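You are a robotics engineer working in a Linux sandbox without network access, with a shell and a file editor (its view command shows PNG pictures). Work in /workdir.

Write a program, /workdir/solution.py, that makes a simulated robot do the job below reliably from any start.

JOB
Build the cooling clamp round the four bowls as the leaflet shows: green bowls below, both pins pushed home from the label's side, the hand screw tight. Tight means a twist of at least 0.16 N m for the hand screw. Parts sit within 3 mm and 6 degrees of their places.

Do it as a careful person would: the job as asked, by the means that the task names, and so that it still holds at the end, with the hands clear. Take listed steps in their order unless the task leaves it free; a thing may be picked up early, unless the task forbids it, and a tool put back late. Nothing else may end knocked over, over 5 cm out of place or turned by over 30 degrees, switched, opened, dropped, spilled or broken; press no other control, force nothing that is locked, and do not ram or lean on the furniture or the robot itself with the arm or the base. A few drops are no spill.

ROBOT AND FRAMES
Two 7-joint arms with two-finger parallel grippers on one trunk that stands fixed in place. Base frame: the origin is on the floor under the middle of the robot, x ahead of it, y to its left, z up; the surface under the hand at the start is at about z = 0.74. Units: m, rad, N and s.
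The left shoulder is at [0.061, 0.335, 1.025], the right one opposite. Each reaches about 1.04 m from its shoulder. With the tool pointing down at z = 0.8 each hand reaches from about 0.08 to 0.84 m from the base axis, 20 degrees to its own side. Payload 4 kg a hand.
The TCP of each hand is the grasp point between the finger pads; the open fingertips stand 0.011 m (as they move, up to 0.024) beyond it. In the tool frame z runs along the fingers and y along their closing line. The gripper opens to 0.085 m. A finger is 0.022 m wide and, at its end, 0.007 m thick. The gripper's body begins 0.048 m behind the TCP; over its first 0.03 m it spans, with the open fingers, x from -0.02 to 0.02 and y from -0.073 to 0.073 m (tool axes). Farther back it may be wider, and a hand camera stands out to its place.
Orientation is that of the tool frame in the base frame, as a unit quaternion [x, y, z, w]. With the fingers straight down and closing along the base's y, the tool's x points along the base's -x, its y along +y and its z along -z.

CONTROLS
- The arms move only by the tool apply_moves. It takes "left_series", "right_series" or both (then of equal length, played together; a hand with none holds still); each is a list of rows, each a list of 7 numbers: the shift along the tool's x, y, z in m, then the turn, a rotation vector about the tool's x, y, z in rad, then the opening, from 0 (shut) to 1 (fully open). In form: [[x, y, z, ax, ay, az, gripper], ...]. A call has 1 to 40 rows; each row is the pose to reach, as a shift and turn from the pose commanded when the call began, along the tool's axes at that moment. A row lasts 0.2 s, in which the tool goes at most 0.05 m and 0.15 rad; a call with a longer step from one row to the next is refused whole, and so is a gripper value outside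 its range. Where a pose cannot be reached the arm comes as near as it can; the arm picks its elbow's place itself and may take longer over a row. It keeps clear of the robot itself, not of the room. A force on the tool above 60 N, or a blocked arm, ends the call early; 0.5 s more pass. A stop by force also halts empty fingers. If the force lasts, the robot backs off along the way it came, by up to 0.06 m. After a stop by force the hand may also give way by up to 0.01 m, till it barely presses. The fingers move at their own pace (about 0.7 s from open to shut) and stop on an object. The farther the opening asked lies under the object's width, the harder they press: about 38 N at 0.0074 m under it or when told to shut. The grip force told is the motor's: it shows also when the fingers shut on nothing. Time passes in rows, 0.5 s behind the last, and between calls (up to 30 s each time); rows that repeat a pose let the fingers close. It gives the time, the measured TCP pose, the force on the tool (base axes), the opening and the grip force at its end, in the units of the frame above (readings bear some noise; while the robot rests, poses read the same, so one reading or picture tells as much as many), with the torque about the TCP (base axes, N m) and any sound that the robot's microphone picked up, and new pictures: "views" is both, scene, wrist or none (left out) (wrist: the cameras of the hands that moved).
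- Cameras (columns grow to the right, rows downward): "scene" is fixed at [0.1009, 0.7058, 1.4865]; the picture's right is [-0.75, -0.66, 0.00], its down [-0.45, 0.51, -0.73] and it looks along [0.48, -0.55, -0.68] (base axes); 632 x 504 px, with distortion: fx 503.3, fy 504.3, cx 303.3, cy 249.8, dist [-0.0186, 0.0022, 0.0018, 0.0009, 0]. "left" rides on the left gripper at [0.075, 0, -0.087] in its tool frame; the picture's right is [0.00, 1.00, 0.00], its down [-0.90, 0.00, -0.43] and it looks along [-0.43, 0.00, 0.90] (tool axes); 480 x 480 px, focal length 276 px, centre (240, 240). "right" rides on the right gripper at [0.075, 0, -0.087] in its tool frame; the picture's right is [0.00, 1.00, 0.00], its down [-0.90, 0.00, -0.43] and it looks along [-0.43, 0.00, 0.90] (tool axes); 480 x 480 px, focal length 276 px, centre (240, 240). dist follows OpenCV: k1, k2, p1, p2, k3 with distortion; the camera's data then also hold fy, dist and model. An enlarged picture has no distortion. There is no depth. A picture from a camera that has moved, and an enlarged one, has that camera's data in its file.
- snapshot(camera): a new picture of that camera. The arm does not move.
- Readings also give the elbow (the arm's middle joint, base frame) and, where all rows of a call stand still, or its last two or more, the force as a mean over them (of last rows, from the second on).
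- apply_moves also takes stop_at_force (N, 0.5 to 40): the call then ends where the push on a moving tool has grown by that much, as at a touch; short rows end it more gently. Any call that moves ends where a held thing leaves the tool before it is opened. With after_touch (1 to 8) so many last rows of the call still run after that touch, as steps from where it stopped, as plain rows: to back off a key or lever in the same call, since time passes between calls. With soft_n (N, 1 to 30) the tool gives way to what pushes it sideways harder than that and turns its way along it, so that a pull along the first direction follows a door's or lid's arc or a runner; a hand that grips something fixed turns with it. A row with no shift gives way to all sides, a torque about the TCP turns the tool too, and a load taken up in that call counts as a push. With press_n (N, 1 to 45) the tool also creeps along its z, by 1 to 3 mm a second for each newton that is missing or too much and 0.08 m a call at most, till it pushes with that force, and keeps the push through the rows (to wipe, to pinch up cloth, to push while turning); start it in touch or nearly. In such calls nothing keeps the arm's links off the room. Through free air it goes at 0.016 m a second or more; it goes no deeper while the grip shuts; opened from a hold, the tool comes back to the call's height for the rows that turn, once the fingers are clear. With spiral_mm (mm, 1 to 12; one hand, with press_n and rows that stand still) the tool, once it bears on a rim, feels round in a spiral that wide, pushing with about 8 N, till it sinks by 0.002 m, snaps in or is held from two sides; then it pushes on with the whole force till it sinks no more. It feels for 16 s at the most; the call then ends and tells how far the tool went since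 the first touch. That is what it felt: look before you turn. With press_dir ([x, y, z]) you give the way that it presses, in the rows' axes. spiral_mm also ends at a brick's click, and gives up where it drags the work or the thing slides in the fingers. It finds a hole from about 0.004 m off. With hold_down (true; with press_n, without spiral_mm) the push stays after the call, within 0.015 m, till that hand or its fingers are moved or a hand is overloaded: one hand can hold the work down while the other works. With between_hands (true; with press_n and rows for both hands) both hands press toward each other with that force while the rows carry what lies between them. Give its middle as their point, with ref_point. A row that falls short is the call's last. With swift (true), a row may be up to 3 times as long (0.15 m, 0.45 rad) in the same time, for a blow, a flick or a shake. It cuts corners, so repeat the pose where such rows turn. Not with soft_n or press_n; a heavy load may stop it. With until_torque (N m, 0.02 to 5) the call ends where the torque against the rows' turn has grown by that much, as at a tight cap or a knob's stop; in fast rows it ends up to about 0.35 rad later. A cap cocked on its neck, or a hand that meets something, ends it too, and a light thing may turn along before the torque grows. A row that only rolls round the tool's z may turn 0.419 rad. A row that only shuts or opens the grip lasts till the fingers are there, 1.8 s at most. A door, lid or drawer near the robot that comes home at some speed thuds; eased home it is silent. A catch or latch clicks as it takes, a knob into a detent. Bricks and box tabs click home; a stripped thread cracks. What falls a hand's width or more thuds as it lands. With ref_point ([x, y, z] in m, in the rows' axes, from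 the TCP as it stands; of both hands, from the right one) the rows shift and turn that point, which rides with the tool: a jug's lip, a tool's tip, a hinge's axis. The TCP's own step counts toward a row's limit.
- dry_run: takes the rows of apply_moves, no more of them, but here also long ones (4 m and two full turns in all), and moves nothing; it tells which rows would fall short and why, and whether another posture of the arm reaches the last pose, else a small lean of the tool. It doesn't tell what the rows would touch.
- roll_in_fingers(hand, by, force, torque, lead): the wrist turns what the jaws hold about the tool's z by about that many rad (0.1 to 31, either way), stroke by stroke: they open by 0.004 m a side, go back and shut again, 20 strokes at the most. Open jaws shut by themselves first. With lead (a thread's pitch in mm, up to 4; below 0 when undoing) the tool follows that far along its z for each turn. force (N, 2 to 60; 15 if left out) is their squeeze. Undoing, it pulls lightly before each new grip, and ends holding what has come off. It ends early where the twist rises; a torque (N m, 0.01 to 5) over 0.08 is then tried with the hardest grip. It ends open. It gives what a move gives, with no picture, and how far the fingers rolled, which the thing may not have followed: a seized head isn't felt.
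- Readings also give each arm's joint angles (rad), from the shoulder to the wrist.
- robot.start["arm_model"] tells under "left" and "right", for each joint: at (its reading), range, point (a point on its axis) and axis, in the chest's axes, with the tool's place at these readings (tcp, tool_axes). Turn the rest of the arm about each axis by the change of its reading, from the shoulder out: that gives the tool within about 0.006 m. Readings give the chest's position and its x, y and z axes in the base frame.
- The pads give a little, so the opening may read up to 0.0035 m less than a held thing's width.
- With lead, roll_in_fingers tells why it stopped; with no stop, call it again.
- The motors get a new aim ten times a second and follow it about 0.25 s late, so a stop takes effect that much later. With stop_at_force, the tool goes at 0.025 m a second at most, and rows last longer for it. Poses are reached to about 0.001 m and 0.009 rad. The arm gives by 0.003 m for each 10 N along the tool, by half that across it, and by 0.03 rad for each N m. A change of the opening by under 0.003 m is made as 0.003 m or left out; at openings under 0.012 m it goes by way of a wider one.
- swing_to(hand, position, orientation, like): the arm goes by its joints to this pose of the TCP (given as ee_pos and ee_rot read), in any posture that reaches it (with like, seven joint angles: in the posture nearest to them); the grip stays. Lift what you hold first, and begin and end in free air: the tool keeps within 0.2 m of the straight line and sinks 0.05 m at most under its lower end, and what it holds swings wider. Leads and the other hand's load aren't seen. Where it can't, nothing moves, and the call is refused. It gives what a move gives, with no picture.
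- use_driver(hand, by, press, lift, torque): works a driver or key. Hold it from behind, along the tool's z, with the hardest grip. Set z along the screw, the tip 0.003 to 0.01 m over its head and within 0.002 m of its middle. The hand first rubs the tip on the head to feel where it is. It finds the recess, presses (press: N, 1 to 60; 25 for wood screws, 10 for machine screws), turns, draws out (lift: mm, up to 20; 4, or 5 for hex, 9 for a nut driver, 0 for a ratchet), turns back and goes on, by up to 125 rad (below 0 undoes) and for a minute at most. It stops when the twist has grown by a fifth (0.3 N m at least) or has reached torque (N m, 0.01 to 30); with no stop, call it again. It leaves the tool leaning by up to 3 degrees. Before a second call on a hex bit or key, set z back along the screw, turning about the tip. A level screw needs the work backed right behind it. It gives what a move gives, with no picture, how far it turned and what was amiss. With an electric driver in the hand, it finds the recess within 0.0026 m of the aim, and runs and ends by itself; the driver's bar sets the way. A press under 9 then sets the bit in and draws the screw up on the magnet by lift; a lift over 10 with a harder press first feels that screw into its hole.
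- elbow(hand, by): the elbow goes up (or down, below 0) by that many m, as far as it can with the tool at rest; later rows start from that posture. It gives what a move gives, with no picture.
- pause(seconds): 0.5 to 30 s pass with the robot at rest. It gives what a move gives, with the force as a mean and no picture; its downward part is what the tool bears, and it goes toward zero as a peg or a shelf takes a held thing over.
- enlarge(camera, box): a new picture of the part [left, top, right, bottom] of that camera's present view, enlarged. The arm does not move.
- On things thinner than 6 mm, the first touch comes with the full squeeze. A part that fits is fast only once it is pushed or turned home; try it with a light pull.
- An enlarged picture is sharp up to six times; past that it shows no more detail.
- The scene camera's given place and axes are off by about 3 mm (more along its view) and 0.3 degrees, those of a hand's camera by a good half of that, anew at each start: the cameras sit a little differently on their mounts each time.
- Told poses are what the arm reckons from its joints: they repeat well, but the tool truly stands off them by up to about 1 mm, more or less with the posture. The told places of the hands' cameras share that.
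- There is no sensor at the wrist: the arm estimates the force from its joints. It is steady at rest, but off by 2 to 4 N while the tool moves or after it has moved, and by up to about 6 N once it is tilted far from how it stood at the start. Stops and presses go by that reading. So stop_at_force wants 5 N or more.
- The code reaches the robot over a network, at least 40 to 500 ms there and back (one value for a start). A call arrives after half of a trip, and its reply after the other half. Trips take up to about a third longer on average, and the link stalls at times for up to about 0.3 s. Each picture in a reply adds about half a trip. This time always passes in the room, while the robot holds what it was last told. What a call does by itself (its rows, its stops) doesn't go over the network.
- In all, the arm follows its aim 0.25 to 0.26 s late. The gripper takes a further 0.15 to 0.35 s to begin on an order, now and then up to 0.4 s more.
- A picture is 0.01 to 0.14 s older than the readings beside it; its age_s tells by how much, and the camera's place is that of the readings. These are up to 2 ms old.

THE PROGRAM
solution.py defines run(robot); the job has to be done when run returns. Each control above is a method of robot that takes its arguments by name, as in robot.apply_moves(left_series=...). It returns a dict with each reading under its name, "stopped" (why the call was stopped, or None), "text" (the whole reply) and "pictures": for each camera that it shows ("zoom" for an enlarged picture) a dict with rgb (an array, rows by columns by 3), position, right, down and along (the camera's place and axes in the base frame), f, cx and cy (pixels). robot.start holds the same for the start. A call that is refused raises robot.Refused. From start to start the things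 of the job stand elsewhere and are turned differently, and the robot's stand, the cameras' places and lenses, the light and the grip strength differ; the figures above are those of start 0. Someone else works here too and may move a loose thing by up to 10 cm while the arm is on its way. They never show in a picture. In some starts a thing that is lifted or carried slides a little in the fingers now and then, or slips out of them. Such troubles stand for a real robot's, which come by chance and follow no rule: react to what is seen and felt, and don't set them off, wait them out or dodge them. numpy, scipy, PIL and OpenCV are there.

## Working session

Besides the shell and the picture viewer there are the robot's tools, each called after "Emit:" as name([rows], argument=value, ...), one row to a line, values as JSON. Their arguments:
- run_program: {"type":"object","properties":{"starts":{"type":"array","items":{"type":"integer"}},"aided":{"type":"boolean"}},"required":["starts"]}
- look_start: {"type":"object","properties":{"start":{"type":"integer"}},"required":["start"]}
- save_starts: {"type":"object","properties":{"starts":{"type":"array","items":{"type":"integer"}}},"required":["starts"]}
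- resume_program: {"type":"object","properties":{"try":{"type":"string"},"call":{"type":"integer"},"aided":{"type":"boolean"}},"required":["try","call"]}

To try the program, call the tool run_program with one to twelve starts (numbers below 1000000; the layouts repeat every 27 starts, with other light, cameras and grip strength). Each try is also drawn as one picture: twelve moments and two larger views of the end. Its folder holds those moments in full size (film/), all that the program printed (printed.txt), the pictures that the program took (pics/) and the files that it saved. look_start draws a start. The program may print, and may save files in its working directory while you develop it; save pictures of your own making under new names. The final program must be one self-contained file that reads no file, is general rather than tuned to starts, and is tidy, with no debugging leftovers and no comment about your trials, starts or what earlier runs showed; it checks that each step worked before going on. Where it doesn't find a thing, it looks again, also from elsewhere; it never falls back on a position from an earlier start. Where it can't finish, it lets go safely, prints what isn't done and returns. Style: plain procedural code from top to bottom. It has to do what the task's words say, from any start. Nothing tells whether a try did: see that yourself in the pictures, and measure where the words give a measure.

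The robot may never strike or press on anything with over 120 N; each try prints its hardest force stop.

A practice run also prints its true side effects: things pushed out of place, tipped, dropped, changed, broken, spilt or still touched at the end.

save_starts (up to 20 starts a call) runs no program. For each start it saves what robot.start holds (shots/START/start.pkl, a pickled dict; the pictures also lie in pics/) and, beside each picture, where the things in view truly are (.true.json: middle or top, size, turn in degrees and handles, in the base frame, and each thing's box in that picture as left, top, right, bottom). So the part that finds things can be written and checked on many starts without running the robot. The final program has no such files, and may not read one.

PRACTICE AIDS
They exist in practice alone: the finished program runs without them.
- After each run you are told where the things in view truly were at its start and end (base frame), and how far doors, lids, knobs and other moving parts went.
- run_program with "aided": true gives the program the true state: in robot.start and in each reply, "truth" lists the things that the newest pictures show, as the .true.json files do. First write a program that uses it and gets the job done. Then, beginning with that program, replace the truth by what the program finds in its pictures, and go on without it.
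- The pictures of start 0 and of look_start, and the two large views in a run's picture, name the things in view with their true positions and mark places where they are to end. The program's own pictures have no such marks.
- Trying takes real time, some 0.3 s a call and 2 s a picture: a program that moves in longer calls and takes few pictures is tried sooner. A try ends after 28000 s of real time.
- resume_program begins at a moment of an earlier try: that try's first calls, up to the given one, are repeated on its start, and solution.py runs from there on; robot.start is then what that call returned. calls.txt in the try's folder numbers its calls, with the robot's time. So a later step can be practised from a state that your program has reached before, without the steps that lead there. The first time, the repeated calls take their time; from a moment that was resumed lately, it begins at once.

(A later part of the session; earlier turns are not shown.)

```bash
cd /workdir; cat dev/src/e_stock.py
```

```text
# ---------------------------------------------------------------- keeping track of the loose parts
# A thing is a part that is not built in: its kind, its pose and the outline by which it is known.

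COUNT = {"rod": 4, "green bowl": 2, "gold bowl": 2, "former": 1, "yoke": 1, "pin": 2, "screw": 1}
GOOD_FIT = 0.7

# How the small parts lie on flat ground: the height of their origin (m) and the lean of their axis (degrees).
LYING = {"rod": (0.005, 90), "pin": (0.0065, 85.6), "screw": (0.022, 63)}


def thing_at(kind, pose):
    return {"kind": kind, "outline": LOOKS[kind][0], "pose": pose}


def spun(heights, axes, first, last, step):
    """Poses at these heights over the board, turned to a range of yaws."""
    return [frame((state["board"] + height) * Z, turn(Z, yaw) @ axes)
            for height in heights for yaw in range(first, last, step)]


def resting_ways(kind):
    """How a part may be at rest: (outline, poses), first as it is laid out and then as it may have fallen."""
    upright, outline = np.eye(3), LOOKS[kind][0]
    if kind == "rod":
        standing = spun([0], upright, 0, 1, 1)
        return [(standing_rod_outline, standing), (outline, standing + spun([0.01], turn(Y, -90), 0, 180, 4))]
    if kind == "former":
        return [(outline, spun([0.056], upright, 0, 1, 1)), (outline, spun([0.07, 0.085, 0.1], upright, 0, 1, 1))]
    if kind == "yoke":
        return [(outline, spun([0.014], upright, -90, 90, 3)),
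                (outline, spun([0.04, 0.07, 0.1, 0.13], upright, -90, 90, 5))]
    if kind == "pin":
        return [(outline, spun([0.014], turn(Y, -90), -24, 25, 12)),
                (outline, spun([0.01, 0.063], turn(Y, -88), 0, 360, 8))]
    if kind == "screw":
        return [(outline, spun([0.046], upright, 0, 60, 15)),
                (fallen_screw_outline, spun([0.022, 0.075], turn(Y, -63), 0, 360, 12))]
    leaning = [pose for height, lean in ((0.032, 16), (0.05, 20), (0.065, 35), (0.085, 25), (0.11, 25))
               for pose in spun([height], turn(Y, lean), 0, 360, 45)]
    return [(outline, spun([0.0325], upright, 0, 1, 1)), (outline, leaning)]


def loose_ways(thing, eye, reach, rough):
    """The ways in which a thing may be off its supposed pose, as judged from this eye."""
    kind, pose = thing["kind"], thing["pose"]
    depth, lean = (1.5 * reach, 7) if "bowl" in kind else (0.7 * reach, 1.5)
    if thing.get("lies flat"):
        depth, lean = 0.0005, 0.3
    elif rough:
        depth, lean = 0.012, 10
    axis = pose[:3, 2]
    if abs(axis[2]) < 0.7:
        turns = [6 * Z, lean * unit(np.cross(axis, Z))]
    else:
        turns = [lean * X, lean * Y] + {"yoke": [3 * axis], "screw": [10 * axis]}.get(kind, [])
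    ways = freedoms([reach * X, reach * Y, depth * unit(pose[:3, 3] - eye)], turns)
    ways[:, :3] += np.cross(ways[:, 3:], pose[:3, 3] - middle_of(kind, pose)) * (kind in ("rod", "pin"))
    return ways


def missing(kind):
    placed = sum(name == kind for name, _ in state["built"])
    return COUNT[kind] - placed - sum(thing["kind"] == kind for thing in state["things"])


def forget(thing):
    state["things"] = [t for t in state["things"] if t is not thing]


def is_new(thing):
    """Whether a find is something else than the leaflet, the label or one of the parts that are known to be there."""
    kind = thing["kind"]
    middle, (near, over) = middle_of(kind, thing["pose"]), (0.03, 0.0022) if "bowl" in kind else (0.01, 0.02)
    loose = [middle - middle_of(kind, t["pose"]) for t in state["things"] if t["kind"] == kind and t is not thing]
    built = [middle - middle_of(kind, state["base"] @ place) for name, place in state["built"] if name == kind]
    leaflet = np.vstack(state["surroundings"][1:])
    return not (any(flat(gap) < near for gap in loose) or any(flat(gap) < 0.01 and gap[2] < over for gap in built)
                or np.all(((middle > leaflet.min(0) - 0.007) & (middle < leaflet.max(0)))[:2])
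                or kind == "rod" and flat(middle - carry(state["base"], LABEL)) < 0.012)


def in_sight(view, thing):
    """The share of a thing's outline that the view can show."""
    pose = thing["pose"]
    points = carry(pose, thing["outline"](carry(np.linalg.inv(pose), view["eye"]))[:, :3])
    return visible(view, points, project(view, points)).mean()


def in_tenon(pin):
    """Whether a pin at this pose has its tip well inside one of the tenons."""
    tip = carry(np.linalg.inv(state["base"]) @ pin, -0.05 * Z)
    return -0.005 < tip[0] < 0.05 and np.hypot(abs(tip[1]) - 0.102, tip[2] - 0.1) < 0.007


def guesses(thing):
    """The poses from which to fit a thing. A knob's lobes may point elsewhere, and a pin may stand out."""
    pose = thing["pose"]
    if thing["outline"] is screw_outline:
        return [pose @ frame(0 * Z, turn(Z, angle)) for angle in (0, 20, 40)]
    if thing["kind"] == "pin" and in_tenon(pose):
        return [pose @ frame(out * Z) for out in np.arange(0, 0.035, 0.008)]
    return [pose]


def measure(views, thing, reach, needed=GOOD_FIT, rough=False):
    """Fits a thing to the views and takes its pose from them. Gives how well it fits, or 0 if it is not there."""
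    views = [behind_obstacles(view, thing) for view in views]
    best = 0.0
    for pose in guesses(thing):
        if best < 0.9:
            for _ in range(1 + rough):
                ways = loose_ways({**thing, "pose": pose}, views[-1]["eye"], reach, rough)
                pose, support = fit_part(views, thing["kind"], pose, ways, thing["outline"])
            if (support > max(best, needed) and in_sight(views[-1], {**thing, "pose": pose}) > 0.35
                    and has_body(views[-1], thing["kind"], pose)):
                best, thing["pose"] = support, pose
    return best


def look_at(hand, thing, margin=0.012):
    return look(hand, solids_of(thing["kind"], thing["pose"]), margin)


def go_to_see(hand, thing, distance, slants, yaws=range(-135, 136, 30), spins=(0,), last_eye=None):
    """Takes the camera to a place from which little of a thing is hidden, other than the last eye's.

    The line of sight has one of the slants and yaws, and the hand is turned about it by one of the spins.
    """
    camera, middle = state["camera"][hand], middle_of(thing["kind"], thing["pose"])
    neighbour = solids_of_hand(other(hand)) if state["load"][other(hand)] else []
    options = []
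    for slant, yaw in itertools.product(slants, yaws):
        sight, axes = -turn(Z, yaw) @ turn(Y, -slant) @ Z, tool_axes(yaw, slant - 12)
        eye = middle - distance * sight
        preview = {"eye": eye, "axes": camera["axes"] @ axes.T, "f": camera["f"] / 3, "centre": camera["centre"] / 3,
                   "cover": np.zeros((160, 160), np.float32)}
        cost = 6 * (1 - in_sight(behind(behind_obstacles(preview, thing), neighbour), thing))
        if last_eye is not None:
            cost += 15 * max(0, 0.45 - np.linalg.norm(sight - unit(middle - last_eye)))
        for spin in spins:
            pose = frame(eye, turn(sight, spin) @ axes) @ frame(-camera["eye"])
            turning = abs(lean_and_yaw(hand, pose)[1] - lean_and_yaw(hand, tool_pose(hand))[1])
            options.append((cost + turning / 90 + max(0, 140 - tilt(pose)) / 10, hand, pose))
    state["opening"][hand] = 1.0
    travel(hand, best_option(options, 0.085, obstacles() + neighbour)[1])


def ground_under(point):
    """The height of the plate, the board or the table there."""
    tops = [solid[:, 2].max() for solid in (solids_of("base", state["base"])[0], state["surroundings"][0])
            if np.all(faces_of(solid) @ [*point[:2], solid[:, 2].mean(), 1] < 0)]
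    return max(tops, default=state["board"] - 0.012)


def lookalikes(thing, eye):
    """Poses that one view cannot tell from the thing's, each with whether the thing lies flat in it."""
    kind, pose = thing["kind"], thing["pose"]
    middle, axis = middle_of(kind, pose), pose[:3, 2]
    if "bowl" in kind:
        return [(pose, False), (frame(pose[:3, 3], turn(unit(eye - pose[:3, 3]), 180) @ pose[:3, :3]), False)]
    if kind not in LYING or abs(axis[2]) > 0.85:
        return [(pose, False)]
    height, lean = LYING[kind]
    poses = [frame(0 * Z, turn(Z, bearing(axis)) @ turn(Y, lean + change)) for change in (0, 12, -12)]
    poses = [frame(middle - middle_of(kind, turned)) @ turned for turned in poses]
    sight = (middle - eye) / (middle - eye)[2]
    ground = ground_under(middle + (state["board"] - middle[2]) * sight)
    lowered = frame((ground + height - poses[0][2, 3]) * sight) @ poses[0]
    return [(lowered, True)] + [(turned, False) for turned in [pose] + poses]


def survey(hand, thing):
    """Measures a thing that may lie anyhow, from two sides. Tells whether it is there."""
    views = []
    for hand in (hand, hand, other(hand), other(hand)):
        if len(views) < 2:
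            with contextlib.suppress(RuntimeError):
                go_to_see(hand, thing, 0.26, (0, 15, 28), last_eye=views[0]["eye"] if views else None)
                views.append(look_at(hand, thing, 0.03))
                if len(views) == 1 and not measure(views, thing, 0.005, GOOD_FIT - 0.12, rough=True):
                    return False
    fits = []
    for pose, lies_flat in lookalikes(thing, views[0]["eye"]) if len(views) == 2 else ():
        thing.update({"pose": pose, "lies flat": lies_flat})
        if support := measure(views, thing, 0.004, GOOD_FIT - 0.04, rough=True):
            fits.append((support + 0.08 * lies_flat, dict(thing)))
    thing.update(max(fits, key=lambda fit: fit[0], default=(0, {}))[1])
    return bool(fits)


def take_stock(hand, kinds, fallen=False):
    """Forgets the things that have left their places in the hand's view, and looks there for missing ones."""
    view, kinds, news = look(hand), list(kinds), []
    for thing in list(state["things"]):
        pose = thing["pose"]
        if in_sight(behind_obstacles(view, thing), thing) > 0.8:
            if measure([view], thing, 0.003):
                thing["pose"] = pose
            elif not measure([look_at(hand, thing)], thing, 0.004):
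                forget(thing)
                kinds.append(thing["kind"])
    for kind in (kind for kind in COUNT if kind in kinds):
        rough = fallen or "bowl" in kind
        for outline, rests in resting_ways(kind)[:1 + rough]:
            for score, pose in scan(behind_obstacles(view), kind, outline, rests) if missing(kind) else ():
                thing = {"kind": kind, "outline": outline, "pose": pose}
                if (missing(kind) and score > 0.4 and measure([view], thing, 0.004, GOOD_FIT - 0.12, rough)
                        and is_new(thing) and measure([look_at(hand, thing)], thing, 0.003, rough=rough) and is_new(thing)):
                    state["things"].append(thing)
                    news.append(thing)
    return view, news


def lookouts():
    """Hands and poses from which the cameras, between them, see the whole work area."""
    middle = np.array([0.55, 0.08, state["board"] + 0.3])
    if state["base"] is not None:
        middle[:2] = state["base"][:2, 3] + 0.01 * state["whim"] * state["dice"].uniform(-1, 1, 2)
    stands = [("right", 0.05, -0.27), ("left", 0.02, 0.0), ("left", 0.05, 0.34), ("left", 0.05, 0.47),
              ("right", 0.05, -0.41), ("right", 0.02, -0.17), ("left", 0.02, 0.2), ("right", 0.02, -0.02),
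              ("right", -0.1, -0.28), ("right", -0.1, -0.08), ("left", -0.1, 0.1), ("left", -0.1, 0.38),
              ("right", 0.14, -0.12), ("left", 0.14, 0.14)]
    return [(hand, within_reach(hand, frame(middle + (x, y, 0), tool_axes(90 * SIDE[hand])))) for hand, x, y in stands]


def go_to_lookout(hand, pose):
    park(other(hand), pose)
    state["opening"][hand] = 1.0
    travel(hand, pose)


def search(kind, place):
    """A loose part of this kind: one that was just lost if it turns up, else the nearest to the base, or None.

    A lost part is also looked for at its place, as it may have fallen into it.
    """
    lost, place = state["lost"].pop(kind, None), state["base"] @ place
    known = [thing["pose"][:3, 3] for thing in state["things"] if thing["kind"] == kind]
    spot = lost if lost is not None else min(known, key=lambda p: flat(p - state["base"][:3, 3]), default=place[:3, 3])
    stands = sorted(lookouts(), key=lambda s: flat((s[1][:3, 3] - spot) * [0.5, 1, 0] - 0.03 * SIDE[s[0]] * Y))
    for number, (hand, pose) in enumerate(stands):
        go_to_lookout(hand, pose)
        view, news = take_stock(hand, [kind], fallen=True)
        if lost is not None and missing(kind) and number in ((0, 4) if flat(lost - place[:3, 3]) < 0.06 else (4,)):
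            news.append(thing_at(kind, place))
            state["things"].append(news[-1])
        found = []
        for thing in news:
            if not (survey(hand, thing) and is_new(thing)):
                forget(thing)
            elif thing["kind"] == kind:
                found.append(thing)
        if found:
            return found[0]
        if lost is None or number > 3 or not missing(kind):
            things = [thing for thing in state["things"] if thing["kind"] == kind and in_sight(view, thing) > 0.7]
            for thing in sorted(things, key=lambda t: flat(t["pose"][:3, 3] - state["base"][:3, 3])):
                if news:
                    go_to_lookout(hand, pose)
                if measure([look_at(hand, thing)], thing, 0.004):
                    return thing
    return None


# ---------------------------------------------------------------- keeping track of the base

def fit_base(view, pose, reach):
    blocking = solids_of("base", pose)[1:5] + [solid for kind, place in state["built"]
                                               for solid in solids_of(kind, pose @ place)]
    ways = freedoms([reach * X, reach * Y, 0.3 * reach * Z], [400 * reach * Z])
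    return fit_part([behind(view, blocking)], "base", pose, ways)


def find_base(view):
    """Looks for the base anywhere in the view. Tells whether it is there."""
    for _, pose in scan(view, "base", base_outline, spun([0.01], np.eye(3), -45, 46, 3))[:3]:
        pose, support = fit_base(view, pose, 0.005)
        if support > GOOD_FIT and in_sight(view, thing_at("base", pose)) > 0.5:
            state["base"] = pose
            return True
    return False


def search_base():
    stands = lookouts()
    for hand, pose in stands[1:2] + stands[5:] + stands[:5]:
        if not state["load"][hand]:
            go_to_lookout(hand, pose)
            if find_base(look(hand)):
                return
    raise RuntimeError("the base cannot be found")


def update_base(view):
    """Takes the base's pose from the view, and tells whether that shows it about where it was."""
    for reach, needed in ((0.004, GOOD_FIT - 0.1), (0.012, GOOD_FIT)):
        pose, support = fit_base(view, state["base"], reach)
        if support > needed:
            state["base"] = pose
            return True
    return False
```

```bash
cd /workdir; cat dev/src/f_steps.py
```

```text
# ---------------------------------------------------------------- picking parts up

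# For each kind of part: the opening with which to come, and the least and most gap while it is held.
GAPS = {"rod": (0.026, 0.007, 0.013), "green bowl": (0.0255, 0.003, 0.016), "gold bowl": (0.0255, 0.003, 0.016),
        "former": (0.06, 0.031, 0.04), "yoke": (0.054, 0.028, 0.036), "pin": (0.027, 0.0095, 0.016),
        "screw": (0.06, 0.031, 0.043)}


def levelled(pose):
    """The pose without its turn about its own axis."""
    lean = np.cross(Z, pose[:3, 2])
    return frame(pose[:3, 3], turn(lean / (np.linalg.norm(lean) + 1e-9), tilt(pose)))


def lengthwise(pose):
    """A frame on a lying part with x toward its tip and y level."""
    across = unit(np.cross(Z, -pose[:3, 2]))
    return frame(pose[:3, 3], np.array([-pose[:3, 2], across, np.cross(-pose[:3, 2], across)]).T)


def end_for_end(rod):
    return rod @ frame(0.075 * Z, turn(X, 180))


def pinch(tip, yaw, pitch, gap, roll=0.0):
    """The tool's pose that has the middle of its fingertips at this point once they have closed to the gap."""
    return frame(tip, turn(X, roll) @ tool_axes(yaw, pitch)) @ frame(-fingertip(gap) * Z)


def holds_of(thing, hand):
    """The ways for a hand to take hold of a thing so that it can build it in: (cost, tool pose)."""
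    kind, pose, side = thing["kind"], thing["pose"], SIDE[hand]
    if kind == "rod" and abs(pose[2, 2]) > 0.8:
        top = carry(pose if pose[2, 2] > 0 else end_for_end(pose), 0.068 * Z)
        return [(abs(yaw) / 40, frame(top, tool_axes(yaw, 20))) for yaw in range(-90, 91, 15)]
    if kind == "rod":
        return [(cost + 40 * (pose[2, 3] - end[2, 3]).clip(0), lengthwise(end) @ pinch(tip, yaw, pitch, 0.01))
                for end in (pose @ frame(0.075 * Z), end_for_end(pose) @ frame(0.075 * Z))
                for cost, tip, yaw, pitch in ((0, (0.0165, 0, 0.0041), 180, -50), (1, (0.018, 0, 0.0027), 180, -40),
                                              (2, (0.019, 0, 0.001), 0, 30), (2, (0.019, 0, 0.001), 180, -30))]
    if kind == "pin":
        return [(cost, lengthwise(pose) @ pinch((x, 0, z), yaw, pitch, 0.013))
                for cost, x, z, yaw, pitch in ((0, -0.0115, -0.0062, 0, 25), (1, -0.0125, -0.0042, 0, 8))]
    if kind == "screw" and tilt(pose) > 35:
        return [(0, lengthwise(pose) @ pinch((0.013, 0, -0.005), yaw, pitch, 0.038))
                for yaw, pitch in ((0, 58), (180, -58))]
    if kind == "screw":
        poses = [pose @ frame(0.007 * Z, tool_axes(yaw, 15)) @ frame(-0.002 * X) for yaw in range(0, 360, 60)]
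        return [(abs(lean_and_yaw(hand, hold)[1]) / 60, hold) for hold in poses]
    if kind == "yoke":
        return [(abs(pitch + 25) / 10, pose @ pinch(-0.0075 * Z, yaw, pitch, 0.032))
                for yaw in (90, -90) for pitch in (-25, -35)]
    if kind == "former":
        return [(abs(yaw) / 60, levelled(pose) @ frame(-0.002 * Z, tool_axes(yaw, 12))) for yaw in range(-120, 121, 15)]
    rims = [frame(0.062 * heading(angle) + 0.0005 * Z, tool_axes(angle - 90 * side, 0, -48 * side))
            for angle in range(0, 360, 10)]
    return [(abs(wrapped(bearing(rim[:3, 3]) - 180)) / 120, levelled(pose) @ rim @ frame(-0.0015 * Z)) for rim in rims]


def makeshift_holds_of(thing, hand):
    """Ways to take hold of a small part that are only good for moving it into the open."""
    kind, pose = thing["kind"], thing["pose"]
    if kind not in ("rod", "pin", "screw") or abs(pose[2, 2]) > 0.85:
        return []
    spots = {"rod": (-0.005, -0.02, -0.0375, -0.055, -0.07), "pin": (-0.017, -0.009), "screw": (0, 0.007)}[kind]
    return [(abs(pitch) / 30 + abs(roll) / 10, lengthwise(pose) @ pinch((x, 0, z), yaw, pitch, GAPS[kind][1], roll))
            for x, yaw, roll in itertools.product(spots, (0, 180), (-30, -15, 0, 15, 30))
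            for z, pitch in ((-0.003, 0), (-0.001, 20), (-0.001, -20))]


def plan_grasp(thing, hands):
    """Gives the hand, its pose, and whether that hold is one for building the thing in."""
    kind, pose = thing["kind"], thing["pose"]
    left_of_base = pose[1, 3] - state["base"][1, 3]
    nearer = "left" if left_of_base > (-0.06 if kind == "yoke" or "bowl" in kind else 0.06) else "right"
    solids = obstacles(thing) + [s for s in state["holders"] if flat(s.mean(0) - middle_of(kind, pose)) > 0.008]
    for holds, takers in ((holds_of, hands), (makeshift_holds_of, HANDS)):
        options = [(cost + 3 * (hand != nearer), hand, hold) for hand in takers for cost, hold in holds(thing, hand)]
        with contextlib.suppress(RuntimeError):
            return *best_option(options, GAPS[kind][0], solids, 0.04), holds is holds_of
    raise RuntimeError(f"no hand gets at the {kind}")


def gripping(hand, kind):
    return GAPS[kind][1] < finger_gap(hand) < GAPS[kind][2]


def held_pose(hand):
    return tool_pose(hand) @ state["load"][hand]["pose"]


def held_solids(hand):
    return solids_of(state["load"][hand]["kind"], held_pose(hand))


def check_load(hand):
    load = state["load"][hand]
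    if load and finger_gap(hand) < 0.002:
        state["lost"][load["kind"]] = middle_of(load["kind"], held_pose(hand))
        state["load"][hand] = None
        raise RuntimeError(f"the {load['kind']} has slipped out of the fingers")


def centred_between_pads(kind, in_hand):
    """Closing fingers bring a part's axis into their middle plane."""
    axis = in_hand[:3, 1 if kind == "yoke" else 2]
    swing = np.cross(axis, unit(axis * [1, 0, 1]))
    return frame(in_hand[:3, 3] * [1, 0, 1], Rotation.from_rotvec(swing).as_matrix() @ in_hand[:3, :3])


def fetch(thing, hands):
    """Looks at a thing from close by and takes hold of it. Gives the hand that holds it."""
    kind, planned_for = thing["kind"], thing["pose"]
    hand, grasp, proper = plan_grasp(thing, hands)
    state["opening"][hand] = GAPS[kind][0] / 0.085
    aside = 0.045 * np.sign(grasp[2, 1] + 0.2 * (grasp[:3, 1] @ (tool_pose(hand) - grasp)[:3, 3]))
    views = []
    for offset in ((-0.03, aside, -0.09), (-0.03, 0, -0.06)):
        travel(hand, with_room(hand, within_reach(hand, raised(grasp @ frame(offset), 0.015))))
        views.append(look_at(hand, thing, 0.015))
    if not (measure(views[1:], thing, 0.005, GOOD_FIT - 0.2) and measure(views, thing, 0.003, GOOD_FIT - 0.17)):
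        raise RuntimeError(f"the {kind} is no longer where it was")
    grasp = thing["pose"] @ np.linalg.inv(planned_for) @ grasp

    glide(hand, grasp @ frame(-0.04 * Z), step=0.02)
    settle(hand, grasp @ frame(-0.032 * Z))
    glide(hand, grasp, step=0.004, stop_at_force=10)
    arrived = is_at(hand, grasp, 0.003, 3)
    if arrived:
        set_gap(hand, 0)
    if not arrived or not gripping(hand, kind):
        set_gap(hand, GAPS[kind][0])
        glide(hand, grasp @ frame(-0.05 * Z), step=0.015)
        raise RuntimeError(f"the fingers did not get hold of the {kind}")

    in_hand = np.linalg.inv(tool_pose(hand)) @ thing["pose"]
    if kind == "rod" and np.linalg.norm(in_hand[:3, 3]) < np.linalg.norm(end_for_end(in_hand)[:3, 3]):
        in_hand = end_for_end(in_hand)
    if "bowl" not in kind:
        in_hand = centred_between_pads(kind, in_hand)
    forget(thing)
    state["load"][hand] = {"kind": kind, "pose": in_hand, "taken at": tool_pose(hand), "tries left": 3 * proper}
    return hand


def lift(hand):
    glide(hand, raised(tool_pose(hand), 0.04), step=0.008)
    check_load(hand)


def lower(hand, goal, force=9):
    """Goes down to the goal gently. Gives how far above it the tool stopped."""
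    glide(hand, goal, step=0.002, stop_at_force=force)
    check_load(hand)
    return tool_pose(hand)[2, 3] - goal[2, 3]


def relax(hand):
    """Gives way until the hand hardly presses on anything."""
    for _ in range(4):
        if np.linalg.norm(force_on(hand)) > 6:
            glide(hand, frame(0.0004 * force_on(hand)) @ tool_pose(hand), step=0.003)


def let_go(hand, retreat):
    """Opens the fingers a little and draws the hand back."""
    state["load"][hand] = None
    set_gap(hand, finger_gap(hand) + 0.014)
    glide(hand, frame(retreat) @ tool_pose(hand), step=0.01)


def set_down(hand):
    """Sets the held part down where the board has most room, the way up that it was when it was taken."""
    load, points = state["load"][hand], loaded_hand_points(hand)
    board = state["surroundings"][0].mean(0)
    spots = board + np.array(list(itertools.product(np.linspace(-0.1, 0.1, 7), np.linspace(-0.39, 0.39, 27), [0])))
    clutter = np.vstack(obstacles()[len(SURROUNDINGS):] + state["holders"] + [drum(0.07, 0, 0, state["base"][:3, 3])])
    room = np.linalg.norm(spots[:, None, :2] - clutter[:, :2], axis=2).min(1).clip(0, 0.09)
    costs = 2 * np.linalg.norm(spots - tool_pose(hand)[:3, 3], axis=1) + 60 * (0.09 - room)
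    options = []
    for number, yaw in itertools.product(np.argsort(costs)[:8], range(0, 360, 30)):
        pose = frame(0 * Z, turn(Z, yaw) @ load["taken at"][:3, :3])
        pose[:2, 3] = (spots[number] - middle_of(load["kind"], pose @ load["pose"]))[:2]
        pose[2, 3] = state["board"] - carry(pose, points)[:, 2].min()
        options.append((costs[number] + abs(lean_and_yaw(hand, pose)[1]) / 90, hand, pose))
    pose = best_option(options, finger_gap(hand) + 0.014, obstacles() + state["holders"])[1]
    travel(hand, raised(pose, 0.025))
    lower(hand, raised(pose, -0.008), 6)
    state["lost"][load["kind"]] = middle_of(load["kind"], held_pose(hand))
    let_go(hand, 0.01 * Z - 0.04 * tool_pose(hand)[:3, 2])


# ---------------------------------------------------------------- seeing how a part sits in the fingers

# Ever larger slides between the pads: the handicap that a fit gets for each, the shift (m) and the swing (degrees).
SLIDES = ((0, 0.0012, 1), (0.06, 0.004, 4), (0.12, 0.01, 9), (0.2, 0.015, 20))


def look_at_load(hand):
    view = behind_obstacles(look(hand, held_solids(hand), 0.015))
    check_load(hand)
    return view


def look_past_load(hand):
    return behind(look(hand), held_solids(hand))


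def look_from_side(hand):
    """The other hand's view of the held part, shifted so that both cameras agree on where the base is."""
    helper, thing = other(hand), thing_at(state["load"][hand]["kind"], held_pose(hand))
    yaws = [yaw for yaw in np.arange(-50, 51, 25) - 90 * SIDE[helper] if abs(heading(yaw) @ tool_pose(hand)[:3, 1]) > 0.7]
    go_to_see(helper, thing, 0.3, (45, 55), yaws, range(-90, 91, 45))
    seen, support = fit_base(behind(look(helper), solids_of_hand(hand)), state["base"], 0.004)
    view = look_at(helper, thing, 0.03)
    view["eye"] += (state["base"] - seen)[:3, 3] * (support > GOOD_FIT)
    return behind(behind_obstacles(view), solids_of_hand(hand))


def fit_load(hand, view, slides, needed):
    """Takes the held part's pose from a view, with as small a slide as will do. Tells whether it shows there."""
    load, tool, supposed = state["load"][hand], tool_pose(hand), held_pose(hand)
    kind, (x, y, z) = load["kind"], tool[:3, :3].T
    about_pads = np.r_[tool[:3, :3] @ np.cross(Y, load["pose"][:3, 3] - 0.012 * Z), y]
    turns = {"screw": [15 * supposed[:3, 2]], "yoke": [0.5 * Z], "former": [x], "pin": [Z], "rod": [0.5 * x]}
    play = 0.002 if "bowl" in kind else 0.0005
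    best = needed
    for handicap, shift, swing in slides:
        if best < 1 - handicap:
            ways = freedoms([shift * x, shift * z, play * y], turns.get(kind, [3 * x, 3 * z]))
            pose, support = fit_part([view], kind, supposed, np.vstack([ways, np.radians(swing) * about_pads]))
            if support - handicap > best:
                best, load["pose"] = support - handicap, np.linalg.inv(tool) @ pose
    return best > needed


def measure_load(hand, doubt=False):
    """Finds how the part sits in the fingers now. A thin one that may have slid also needs a look from the side."""
    kind, slides = state["load"][hand]["kind"], SLIDES
    if kind in ("rod", "pin"):
        if not doubt and fit_load(hand, look_at_load(hand), SLIDES[:1], 0.8):
            return
        with contextlib.suppress(RuntimeError):
            if fit_load(hand, look_from_side(hand), SLIDES, 0.55):
                slides = SLIDES[:2]
    if not fit_load(hand, look_at_load(hand), slides, 0.5):
        raise RuntimeError(f"it does not show how the {kind} sits in the fingers")


# ---------------------------------------------------------------- bringing parts to their places
# A place is the pose that a part is to have in the base's frame.

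def tool_for(hand, place):
    """The tool's pose that puts the held part at a place."""
    return state["base"] @ place @ np.linalg.inv(state["load"][hand]["pose"])


def aim_for(hand, place):
    """The tool's pose that puts a round held part at a place, turned about its axis as it is now."""
    offset = (state["base"] @ place)[:3, :3].T @ held_pose(hand)[:3, :3]
    spin = np.degrees(np.arctan2(offset[1, 0] - offset[0, 1], offset[0, 0] + offset[1, 1]))
    return tool_for(hand, place @ frame(0 * Z, turn(Z, spin)))


def hover(hand, place, height, yaw, spins=range(0, 360, 10), solids=None, doubt=False):
    """Brings the held part above its place, with the hand's yaw near the one asked, and measures part and base."""
    for _ in range(4):
        poses = [tool_for(hand, place @ frame(0 * Z, turn(Z, spin))) for spin in spins]
        options = [(min(abs(lean_and_yaw(hand, pose)[1] - yaw) / 25, 5) + 4 * abs(pose[2, 1]), hand, pose)
                   for pose in poses]
        travel(hand, raised(best_option(options, finger_gap(hand) + 0.014, solids or obstacles())[1], height))
        view = look_past_load(hand)
        if update_base(view):
            supposed = np.vstack(held_solids(hand))
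            measure_load(hand, doubt)
            if np.abs(np.vstack(held_solids(hand)) - supposed).max() < 0.008:
                return
        elif not find_base(view):
            search_base()
    raise RuntimeError("the part and the base do not hold still")


def feel_for_hole(hand, direction):
    rows = [[0.0] * 6 + [state["opening"][hand]]] * 5
    command("apply_moves", **{hand + "_series": rows}, press_n=12, spiral_mm=5,
            press_dir=list(direction @ tool_pose(hand)[:3, :3]))
    check_load(hand)


def thread_on(hand, place, depth, aim):
    """Lowers the held part into its hole or over its tenons, which it first meets `depth` above its place."""
    for attempt in range(3):
        settle(hand, raised(aim(hand, place), depth + 0.007))
        measure_load(hand, doubt=attempt > 0)
        goal = aim(hand, place)
        settle(hand, raised(goal, depth + 0.004))
        short = lower(hand, raised(goal, -0.002)) - 0.002
        if short > 0.6 * depth and attempt > 0:
            feel_for_hole(hand, -Z)
            short = tool_pose(hand)[2, 3] - goal[2, 3]
        if short < min(0.4 * depth, 0.005 + 0.003 * attempt):
            let_go(hand, 0.04 * Z)
            return
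        glide(hand, raised(tool_pose(hand), max(depth + 0.008 - short, 0.008)), step=0.005)
< truncated lines 307-314 >
...im_for)


def put_bowl(hand, place):
    """The finger under the rim cannot follow into a bowl below, so later bowls are let go a little higher."""
    above_rods = 0.112 - place[2, 3]
    posts_and_rods = solids_of("base", state["base"])[1:5] + built_solids(["rod"])
    hover(hand, place, above_rods + 0.006, 100 * SIDE[hand], solids=posts_and_rods)
    settle(hand, raised(aim_for(hand, place), above_rods - 0.023))
    measure_load(hand)
    goal = aim_for(hand, place)
    settle(hand, raised(goal, above_rods - 0.025))
    if lower(hand, raised(goal, 0.02 if built_solids(["green bowl"]) else 0.003), 7) > 0.012:
        lift(hand)
        raise RuntimeError("something is in the bowl's way")
    let_go(hand, 0.035 * unit((tool_pose(hand) - state["base"])[:3, 3] * [1, 1, 0]) + 0.02 * Z)
    glide(hand, raised(tool_pose(hand), 0.025))


def stack_offset(view):
    """How far the view shows the top bowl's rim off the base's middle, or None if it does not show."""
    place = [place for kind, place in state["built"] if "bowl" in kind][-1]
    ways = freedoms([0.003 * X, 0.003 * Y, 0.002 * Z], [X, Y])
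    rim, support = fit_part([behind(view, built_solids(["rod"]))], "gold bowl", state["base"] @ place, ways)
    return (rim - state["base"])[:3, 3] * [1, 1, 0] if support > GOOD_FIT else None


def put_former(hand, place):
    """Presses the former into the bowls, and pushes their stack to the middle with it. It has 3 mm of play in them."""
    hover(hand, place, 0.05, 0)
    settle(hand, raised(aim_for(hand, place), 0.028))
    measure_load(hand)
    goal = aim_for(hand, place)
    settle(hand, raised(goal, 0.024))
    seat = raised(goal, lower(hand, raised(goal, -0.01), 15) - 0.01)
    settle(hand, raised(seat, 0.003))
    stroke, last_way = 0.003, 0 * X
    for _ in range(5):
        view = look(hand)
        check_load(hand)
        update_base(behind(view, held_solids(hand)))
        offset, goal = stack_offset(view), aim_for(hand, place)
        goal[2, 3] = seat[2, 3] + 0.002
        if offset is None or flat(offset) < 0.001:
            break
        stroke, last_way = np.clip(stroke - offset @ last_way, 0.002, 0.006), -unit(offset)
        glide(hand, frame(stroke * last_way) @ goal, step=0.001)
    settle(hand, goal)
    lower(hand, raised(goal, -0.006), 8)
    let_go(hand, 0.04 * Z)


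def put_yoke(hand, place):
    hover(hand, frame(-0.045 * X) @ place, 0.045, 90 * SIDE[hand], spins=(0, 180))
    place = place @ frame(0 * Z, turn(Z, 180 * (held_pose(hand)[:3, 0] @ state["base"][:3, 0] < 0)))
    thread_on(hand, place, 0.034, tool_for)


def back_up_yoke(place):
    """Sets the left hand's fingers against the far side of the yoke, astride the spot where the pin comes out."""
    fork = state["base"] @ frame((0.0275, *place[1:3, 3]), tool_axes(180, 0, 30)) @ frame(-0.003 * Z)
    behind_tip = frame(0.022 * state["base"][:3, 0]) @ fork
    state["opening"]["left"] = 0.013 / 0.085
    travel("left", raised(behind_tip, 0.015))
    settle("left", behind_tip)
    settle("left", fork)
    if not is_at("left", fork, 0.003, 3):
        raise RuntimeError("the left hand does not get behind the yoke")


def leave_yoke():
    away = frame(0.024 * state["base"][:3, 0]) @ tool_pose("left")
    glide("left", away, raised(away, 0.05), step=0.012)
    park("left")


def squeeze(*stages):
    """Moves the hands toward each other along the pin. A stage is how far the right and the left hand go in it.

    The arms give like springs, so to go a little farther than the parts allow is to push harder.
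    """
    ends = np.cumsum([(0, 0), *stages], axis=0)
    path = np.vstack([np.linspace(a, b, 2 + int(np.abs(b - a).max() / 0.003))[1:] for a, b in zip(ends, ends[1:])])
    rows = {hand + "_series": rows_for(hand, [frame(-SIDE[hand] * way * state["base"][:3, 0]) @ tool_pose(hand)
                                              for way in [*ways, ways[-1]]])
            for hand, ways in zip(("right", "left"), path.T)}
    command("apply_moves", **rows)


def drive_pin(distance, give):
    """Pushes the pin in by the distance and then against its seat, and takes the load off again."""
    squeeze((0.008, 0.008), (distance, 0), (give - 0.008, give - 0.008))
    squeeze((-give, -give))


def start_pin(place):
    """Lines the held pin up and pushes it with little force, until its tip is seen to be in the tenon."""
    for attempt in range(4):
        settle("right", aim_for("right", frame((-0.052, 0, 0.001)) @ place))
        if attempt == 3 or not fit_load("right", look_at_load("right"), SLIDES[:1], 0.6):
            raise RuntimeError("the pin does not go into the tenon")
        update_base(look_past_load("right"))
        settle("right", aim_for("right", frame(-0.047 * X) @ place))
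        if attempt:
            glide("right", aim_for("right", frame(-0.036 * X) @ place), step=0.003, stop_at_force=6)
            feel_for_hole("right", state["base"][:3, 0])
        squeeze((0.009, 0), (0.008, 0.008), (0.008, 0))
        squeeze((-0.006, -0.008))
        check_load("right")
        if update_base(look_past_load("right")):
            fit_load("right", look_at_load("right"), SLIDES[:3], 0.6)
            if in_tenon(held_pose("right")):
                return
        glide("right", frame(-0.015 * state["base"][:3, 0]) @ tool_pose("right"), step=0.003)


def put_pin(hand, place):
    """Pushes the pin in as far as the grip holds, and then home with the fingertips."""
    hover(hand, frame(-0.063 * X) @ place, 0.004, 0, spins=range(0, 360, 5), doubt=True)
    try:
        back_up_yoke(place)
        start_pin(place)
        drive_pin((aim_for(hand, place) - tool_pose(hand))[:3, 3] @ state["base"][:3, 0], 0.01)
        let_go(hand, 0.03 * Z)
        press_home(place)
    finally:
        leave_yoke()


def press_home(place):
    """Feels for the head of a pin that is in its tenon with the shut fingertips, and presses it home."""
    ahead = state["base"][:3, 0]
    home = state["base"] @ pinch(place[:3, 3] + (-0.0285, 0, -0.004), 0, 15, 0)
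    start = frame(-0.046 * ahead) @ home
    state["opening"]["right"] = 0.0
    glide("right", raised(start, 0.03), raised(start, 0.025), step=0.012)
    settle("right", start)
    glide("right", home, step=0.004, stop_at_force=6)
    drive_pin((home - tool_pose("right"))[:3, 3] @ ahead, 0.022)
    away = frame(-0.01 * ahead) @ tool_pose("right")
    glide("right", away, raised(away, 0.04), step=0.01)


def press_pin(place):
    park("left")
    travel("right", state["base"] @ frame(place[:3, 3] + (-0.08, 0, 0.05), tool_axes(0, 15)))
    try:
        back_up_yoke(place)
        press_home(place)
    finally:
        leave_yoke()


def put_screw(hand, place):
    hover(hand, place, 0.025, 0)
    thread_on(hand, place, 0.013, aim_for)


# ---------------------------------------------------------------- checking the work

# How far a part may be seen off its place: sideways (m), in height (m) and in lean (degrees).
# The former centres and levels the bowls later on.
TOLERANCE = {"rod": (0.0025, 0.004, 5), "green bowl": (0.007, 0.007, 9), "gold bowl": (0.007, 0.007, 9),
             "former": (0.002, 0.005, 4), "yoke": (0.003, 0.006, 3), "pin": (0.0022, 0.004, 5),
             "screw": (0.003, 0.005, 6)}


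def in_place(thing, place, slack=0.0):
    kind, pose = thing["kind"], np.linalg.inv(state["base"]) @ thing["pose"]
    miss = middle_of(kind, pose) - middle_of(kind, place)
    sideways, height, lean = TOLERANCE[kind]
    leans = tilt(np.linalg.inv(place) @ pose)
    if kind == "rod":
        leans = min(leans, 180 - leans)
    return flat(miss) < sideways + slack and abs(miss[2]) < height + slack and leans < lean


def inspect(hand, kind, place):
    """Looks at a part that has just been put at its place. Gives it as it is found there, and the view."""
    thing = thing_at(kind, state["base"] @ place)
    state["things"].append(thing)
    try:
        go_to_see(hand, thing, 0.22 if kind in ("yoke", "rod") else 0.18, (30,) if kind == "rod" else (0,))
        view = behind(look(hand), solids_of(kind, thing["pose"]))
        if not update_base(view) and not find_base(view):
            search_base()
    finally:
        forget(thing)
    thing["pose"] = state["base"] @ place
    view = look_at(hand, thing, 0.025 if kind in ("former", "pin") else 0.012)
    if not measure([view], thing, 0.004, GOOD_FIT - 0.1):
        state["lost"][kind] = thing["pose"][:3, 3]
        raise RuntimeError(f"the {kind} does not show at its place")
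    state["things"].append(thing)
    return thing, view


def stack_centred(view, slack):
    offset = stack_offset(view)
    return offset is not None and flat(offset) < 0.002 + slack


# ---------------------------------------------------------------- the steps of the leaflet

def build_in(kind, place, put):
    """Fetches a part and puts it in, again and again until a look shows it in its place. Tells whether it is."""
    hands = HANDS if kind != "pin" else ["right"]
    hand, thing = hands[0], None
    for attempt in range(12):
        state["whim"], slack = 0.3 * attempt, min(0.0003 * attempt, 0.0008)
        try:
            if not state["load"][hand]:
                thing = thing or search(kind, place) or search(kind, place)
                if thing is None:
                    return False
                if kind != "former" and in_place(thing, place, slack):
                    break
                if kind == "pin" and in_tenon(thing["pose"]):
                    hand = hands[0]
                    press_pin(place)
                    forget(thing)
                else:
                    hand = fetch(thing, hands)
                    lift(hand)
            load, thing = state["load"][hand], None
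            if load and load["tries left"] == 0:
                set_down(hand)
                continue
            if load:
                load["tries left"] -= 1
                put(hand, place)
            thing, view = inspect(hand, kind, place)
            if in_place(thing, place, slack) and (kind != "former" or stack_centred(view, slack)):
                break
            print(f"The {kind} is not quite in its place.")
        except RuntimeError as trouble:
            print(f"Trying again: {trouble}.")
            thing = None
    else:
        return False
    forget(thing)
    state["built"].append((kind, place))
    state["whim"] = 0.0
    return True


def turn_knob(height):
    """Turns the hand screw in, with the TCP this high over the base. Gives the hand and whether the twist was reached."""
    grasps = [(0, hand, state["base"] @ frame(height * Z, tool_axes(90 * SIDE[hand]))) for hand in HANDS]
    hand, grasp = best_option(grasps, 0.06, [], 0.03)
    state["opening"][hand] = 0.06 / 0.085
    travel(hand, raised(grasp, 0.04))
    if not update_base(look(hand)):
        raise RuntimeError("the base does not show under the hand screw")
    grasp[:2, 3] = state["base"][:2, 3]
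    settle(hand, raised(grasp, 0.02))
    glide(hand, grasp, step=0.004, stop_at_force=10)
    settle(hand, grasp)
    for _ in range(8):
        stopped = command("roll_in_fingers", hand=hand, by=20, force=25, lead=1.5, torque=0.28)["stopped"]
        if stopped:
            break
    set_gap(hand, 0.062)
    glide(hand, raised(tool_pose(hand), 0.05), step=0.01)
    return hand, "torque asked for" in (stopped or "")


def tighten_screw():
    """Turns the knob until the twist is well over what counts as tight, and checks that the screw has gone down."""
    state["built"] = [(kind, place) for kind, place in state["built"] if kind != "screw"]
    place, top = frame(0.116 * Z), 0.125
    for attempt in range(4):
        state["whim"] = float(attempt)
        try:
            hand, tight = turn_knob(top + 0.007)
            screw = inspect(hand, "screw", place)[0]
            forget(screw)
            if tight and in_place(screw, place):
                return True
            top = np.clip((screw["pose"] - state["base"])[2, 3], 0.116, 0.125)
        except RuntimeError as trouble:
            print(f"Trying again: {trouble}.")
    return False


STEPS = ([(f"rod {i + 1}", "rod", frame(SOCKETS[i]), put_rod) for i in range(4)]
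         + [(f"bowl {i + 1}", "green bowl" if i < 2 else "gold bowl", frame((0.0328 + 0.0042 * i) * Z), put_bowl)
            for i in range(4)]
         + [("former", "former", frame(0.074 * Z), put_former), ("yoke", "yoke", frame(0.096 * Z), put_yoke)]
         + [(f"pin {i + 1}", "pin", frame(POSTS[i] + (-0.016, 0, 0.1), turn(Y, -90)), put_pin) for i in range(2)]
         + [("hand screw", "screw", frame(0.125 * Z), put_screw)])


def start_up(robot):
    """Calibrates the cameras, and finds the base and as many of the parts as show."""
    start = robot.start
    chest = frame(start["chest position"], np.transpose(start["chest axes"]))
    state.update(robot=robot, reading=dict(start), camera={}, base=None, things=[], built=[], holders=[], lost={},
                 surroundings=[], load=dict.fromkeys(HANDS), opening=dict.fromkeys(HANDS, 1.0), board=0.752, whim=0.0,
                 area=((0.3, 0.86), (-0.6, 0.75)), dice=np.random.default_rng(0),
                 posture={hand: start[hand + "_joint angles"] for hand in HANDS},
                 shoulder={hand: carry(chest, start["arm_model"][hand]["point"][1]) for hand in HANDS})
    calibrated = {hand: calibrate_camera(hand, start["pictures"][hand]) for hand in HANDS}
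    if not any(find_base(hand_view(hand, start["pictures"][hand])) for hand in HANDS):
        search_base()
    state["surroundings"] = [carry(state["base"], solid) for solid in SURROUNDINGS]
    for number, (hand, pose) in enumerate(lookouts()):
        if number < 3 or number < 8 and any(map(missing, COUNT)):
            go_to_lookout(hand, pose)
            if not calibrated[hand]:
                calibrated[hand] = calibrate_camera(hand, command("snapshot", camera=hand)["pictures"][hand])
            take_stock(hand, COUNT)
    for thing in state["things"]:
        if thing["kind"] in HOLDERS:
            foot = middle_of(thing["kind"], thing["pose"]) * [1, 1, 0] + state["board"] * Z
            state["holders"].append(HOLDERS[thing["kind"]] + foot)


def run(robot):
    not_done = [name for name, *_ in STEPS] + ["tightening the hand screw"]
    try:
        start_up(robot)
        for _, kind, place, put in STEPS:
            if not build_in(kind, place, put):
                break
            not_done.pop(0)
        if len(not_done) == 1 and tighten_screw():
            not_done.pop(0)
    except RuntimeError as trouble:
        print(f"Giving up: {trouble}.")
    for hand in sorted(HANDS, key=lambda hand: not state["load"][hand]):
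        with contextlib.suppress(RuntimeError):
            if state["load"][hand]:
                set_down(hand)
        with contextlib.suppress(RuntimeError):
            park(hand)
    print("Not done: " + ", ".join(not_done) + "." if not_done else "The clamp is built and the hand screw is tight.")
```

```bash
cd /workdir; sed -n 300,318p dev/src/f_steps.py; cat dev/ed.py; cat dev/build.sh; cat dev/inject.py; cat /tmp/t1.py; cat dev/st.py; cat dev/l.sh
```

```text
        if short > 0.6 * depth and attempt > 0:
            feel_for_hole(hand, -Z)
            short = tool_pose(hand)[2, 3] - goal[2, 3]
        if short < min(0.4 * depth, 0.005 + 0.003 * attempt):
            let_go(hand, 0.04 * Z)
            return
        glide(hand, raised(tool_pose(hand), max(depth + 0.008 - short, 0.008)), step=0.005)
        check_load(hand)
        update_base(look_past_load(hand))
    raise RuntimeError("the part does not go down to its place")


def put_rod(hand, place):
    hover(hand, place, 0.038, 0)
    thread_on(hand, place, 0.024, aim_for)


def put_bowl(hand, place):
    """The finger under the rim cannot follow into a bowl below, so later bowls are let go a little higher."""
import glob
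def rep(old,new,count=1):
    hits=[f for f in sorted(glob.glob('/workdir/dev/src/*.py')) if old in open(f).read()]
    assert len(hits)==1,(len(hits),old[:80])
    s=open(hits[0]).read(); assert count==0 or s.count(old)==count,(s.count(old),old[:80])
    open(hits[0],'w').write(s.replace(old,new))
def fn(name,new):
    """replace a whole top-level function"""
    import re
    hits=[f for f in sorted(glob.glob('/workdir/dev/src/*.py')) if re.search(r'^def '+name+r'\(',open(f).read(),re.M)]
    assert len(hits)==1,(name,hits)
    s=open(hits[0]).read(); a=re.search(r'^def '+name+r'\(',s,re.M).start()
    m=re.search(r'\n\n\n(?=\S)',s[a:]); b=a+m.start() if m else len(s.rstrip('\n'))
    new=new.strip('\n')
    open(hits[0],'w').write(s[:a]+new+s[b:] if new else (s[:a]+s[b+3:] if m else s[:a].rstrip('\n')+'\n'))
#!/bin/bash
cd /workdir; if [ "$1" = final ]; then cat dev/src/*.py > solution.py; else cat dev/src/*.py dev/debug.py $1 > solution.py; fi; python3 -m py_compile solution.py && echo built $(wc -l < solution.py)
"""python3 dev/inject.py 'start:step=frac,step=slide;...' : debug build that lets parts fall / fakes slides"""
import sys,pickle,subprocess
plan={}
for item in sys.argv[1].split(';'):
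    s,steps=item.split(':'); S=pickle.load(open(f'/workdir/shots/{int(s)}/start.pkl','rb'))
    plan[tuple(round(x,3) for x in S['left_ee_pos'])]=dict(x.split('=') for x in steps.split(','))
open('/tmp/inj.py','w').write(f'''
_PLAN = {plan!r}
_travel = travel; _glide = glide
def _plan():
    p = state['robot'].start['left_ee_pos']
    return next((v for k, v in _PLAN.items() if np.abs(np.subtract(k, p)).max() < 0.0015), {{}})
def _tr(hand, goal):
    global glide
    what = _plan().pop(_STEP[0], None) if _sys._getframe(1).f_code.co_name == 'hover' else None
    if what and what[0] == 's':
        ang, d = map(float, what[1:].split('/')); L = state['load'][hand]
        L['pose'] = frame(0.012 * Z + d * 0.001 * unit(np.array([0.5, 0, 1.]))) @ frame(0 * Z, turn(Y, ang)) @ frame(-0.012 * Z) @ L['pose']
        _log('INJECT slide', what)
    elif what:
        def g(h, *poses, **o):
            global glide
            glide = _glide; n = max(1, int(len(poses) * float(what)) - 2); _log('INJECT drop', what)
            _glide(h, *poses[:n], **o); state['opening'][h] = min(1, (finger_gap(h) + 0.02) / 0.085)
            _glide(h, *poses[n:n + 4], **o); set_gap(h, 0)
        glide = g
    try: _travel(hand, goal)
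    finally: glide = _glide
travel = _tr
''')
subprocess.run(['/workdir/dev/build.sh','/tmp/inj.py'])
import sys,time; sys.path.insert(0,'/workdir/dev')
from st import *
g=load(None); carry=g['carry']
NAME={'rod':'guide rod','green bowl':'green foil bowl','gold bowl':'gold foil bowl','former':'wooden former','yoke':'yoke bar','pin':'locking pin','screw':'hand screw'}
CEN={'rod':(0,0,.0375),'green bowl':(0,0,-.0155),'gold bowl':(0,0,-.0155),'former':(0,0,-.028),'yoke':(0,0,-.007),'pin':(0,0,-.016),'screw':(0,0,-.021)}
for d in sorted(glob.glob('runs/021_*')):
    rs=d.split('/')[1].replace('_start','.').lstrip('0'); V=views(rs)
    for i,r in enumerate(V[:-1]):
        if 'survey' in r['who'] and 'survey' in V[i+1]['who'] and any(f[6].startswith('measure<survey') for f in V[i+1]['fits']) and len(r['fits'])>=4 and np.allclose(r['fits'][-1][3],V[i+1]['fits'][-1][3]):
            v2=restore(g,V,i+1); v1=restore(g,V,i); kind,ol,p0=r['fits'][0][:3]
            th=min([t for t in g['state']['things'] if t['kind']==kind],key=lambda t:np.linalg.norm(t['pose']-p0))
            q=[v1,v2]; g['go_to_see']=lambda *a,**k:None; g['look_at']=lambda *a,**k:q.pop(0)
            t0=time.time(); sup=[]; M=g['measure']
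            def m(*a,**k): sup.append(M(*a,**k)); return sup[-1]
            g['measure']=m; ok=g['survey']('left',th); g['measure']=M; c=carry(th['pose'],CEN[kind])
            T=min([t for t in V[i+1]['truth'] if t['name']==NAME[kind]],key=lambda t:np.linalg.norm(c-t['centre']),default=None)
            print(rs,i,kind,ok,ok and g['is_new'](th),'flat' if th.get('lies flat') and ok else '',np.round(sup,2),'tilt %.0f'%g['tilt'](th['pose']),T and ((c-T['centre'])*1000).round(1),T and (round(T['centre'][2]*1000),T['tilt']),'%.1fs'%(time.time()-t0))
import sys; sys.path.insert(0,'/workdir/dev')
from lib import *
import cv2
def rundir(rs):
    r,s=rs.split('.'); return f'/workdir/runs/{int(r):03d}_start{s}'
def views(rs): return pickle.load(open(rundir(rs)+'/views.pkl','rb'))
def restore(g,V,i):
    """state as it was when view i was taken; gives the view"""
    v=V[i]; st=g['state']; st.clear(); st.update(pickle.loads(pickle.dumps(v['state'])))
    for t in st['things']: t['outline']=g[t['outline']]
    R=g['Rotation']; h=v['hand']; o=g['other'](h)
    st['reading']={h+'_ee_pos':v['tool'][:3,3],h+'_ee_rot':R.from_matrix(v['tool'][:3,:3]).as_quat(),h+'_finger_gap':v['gap'],o+'_ee_pos':[.52,.38*g['SIDE'][o],1.03],o+'_ee_rot':[0,1,0,0],o+'_finger_gap':.085}
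    p=dict(v['picture']); p['rgb']=cv2.imdecode(p['rgb'],-1)
    g['command']=lambda *a,**k:{'text':''}
    return g['hand_view'](h,p)
def things(g):
    for t in g['state']['things']: print('  ',t['kind'],t['outline'].__name__,(g['middle_of'](t['kind'],t['pose'])*1000).round(),'tilt %.0f'%g['tilt'](t['pose']))
#!/bin/bash
# l.sh RUN.START from to [width]: log without travel and base fits
dev/lg.sh $1 $2 $3 400 | grep -v "travel<\|travel \|fit base" | sed -E 's/<build_in//; s/!! .*stopped in row ([0-9]+)[^:]*: (.{0,22}).*/STOP\1 \2/; s/<(put_[a-z]+|search)//; s/ +$//' | cut -c1-${4:-150}
```

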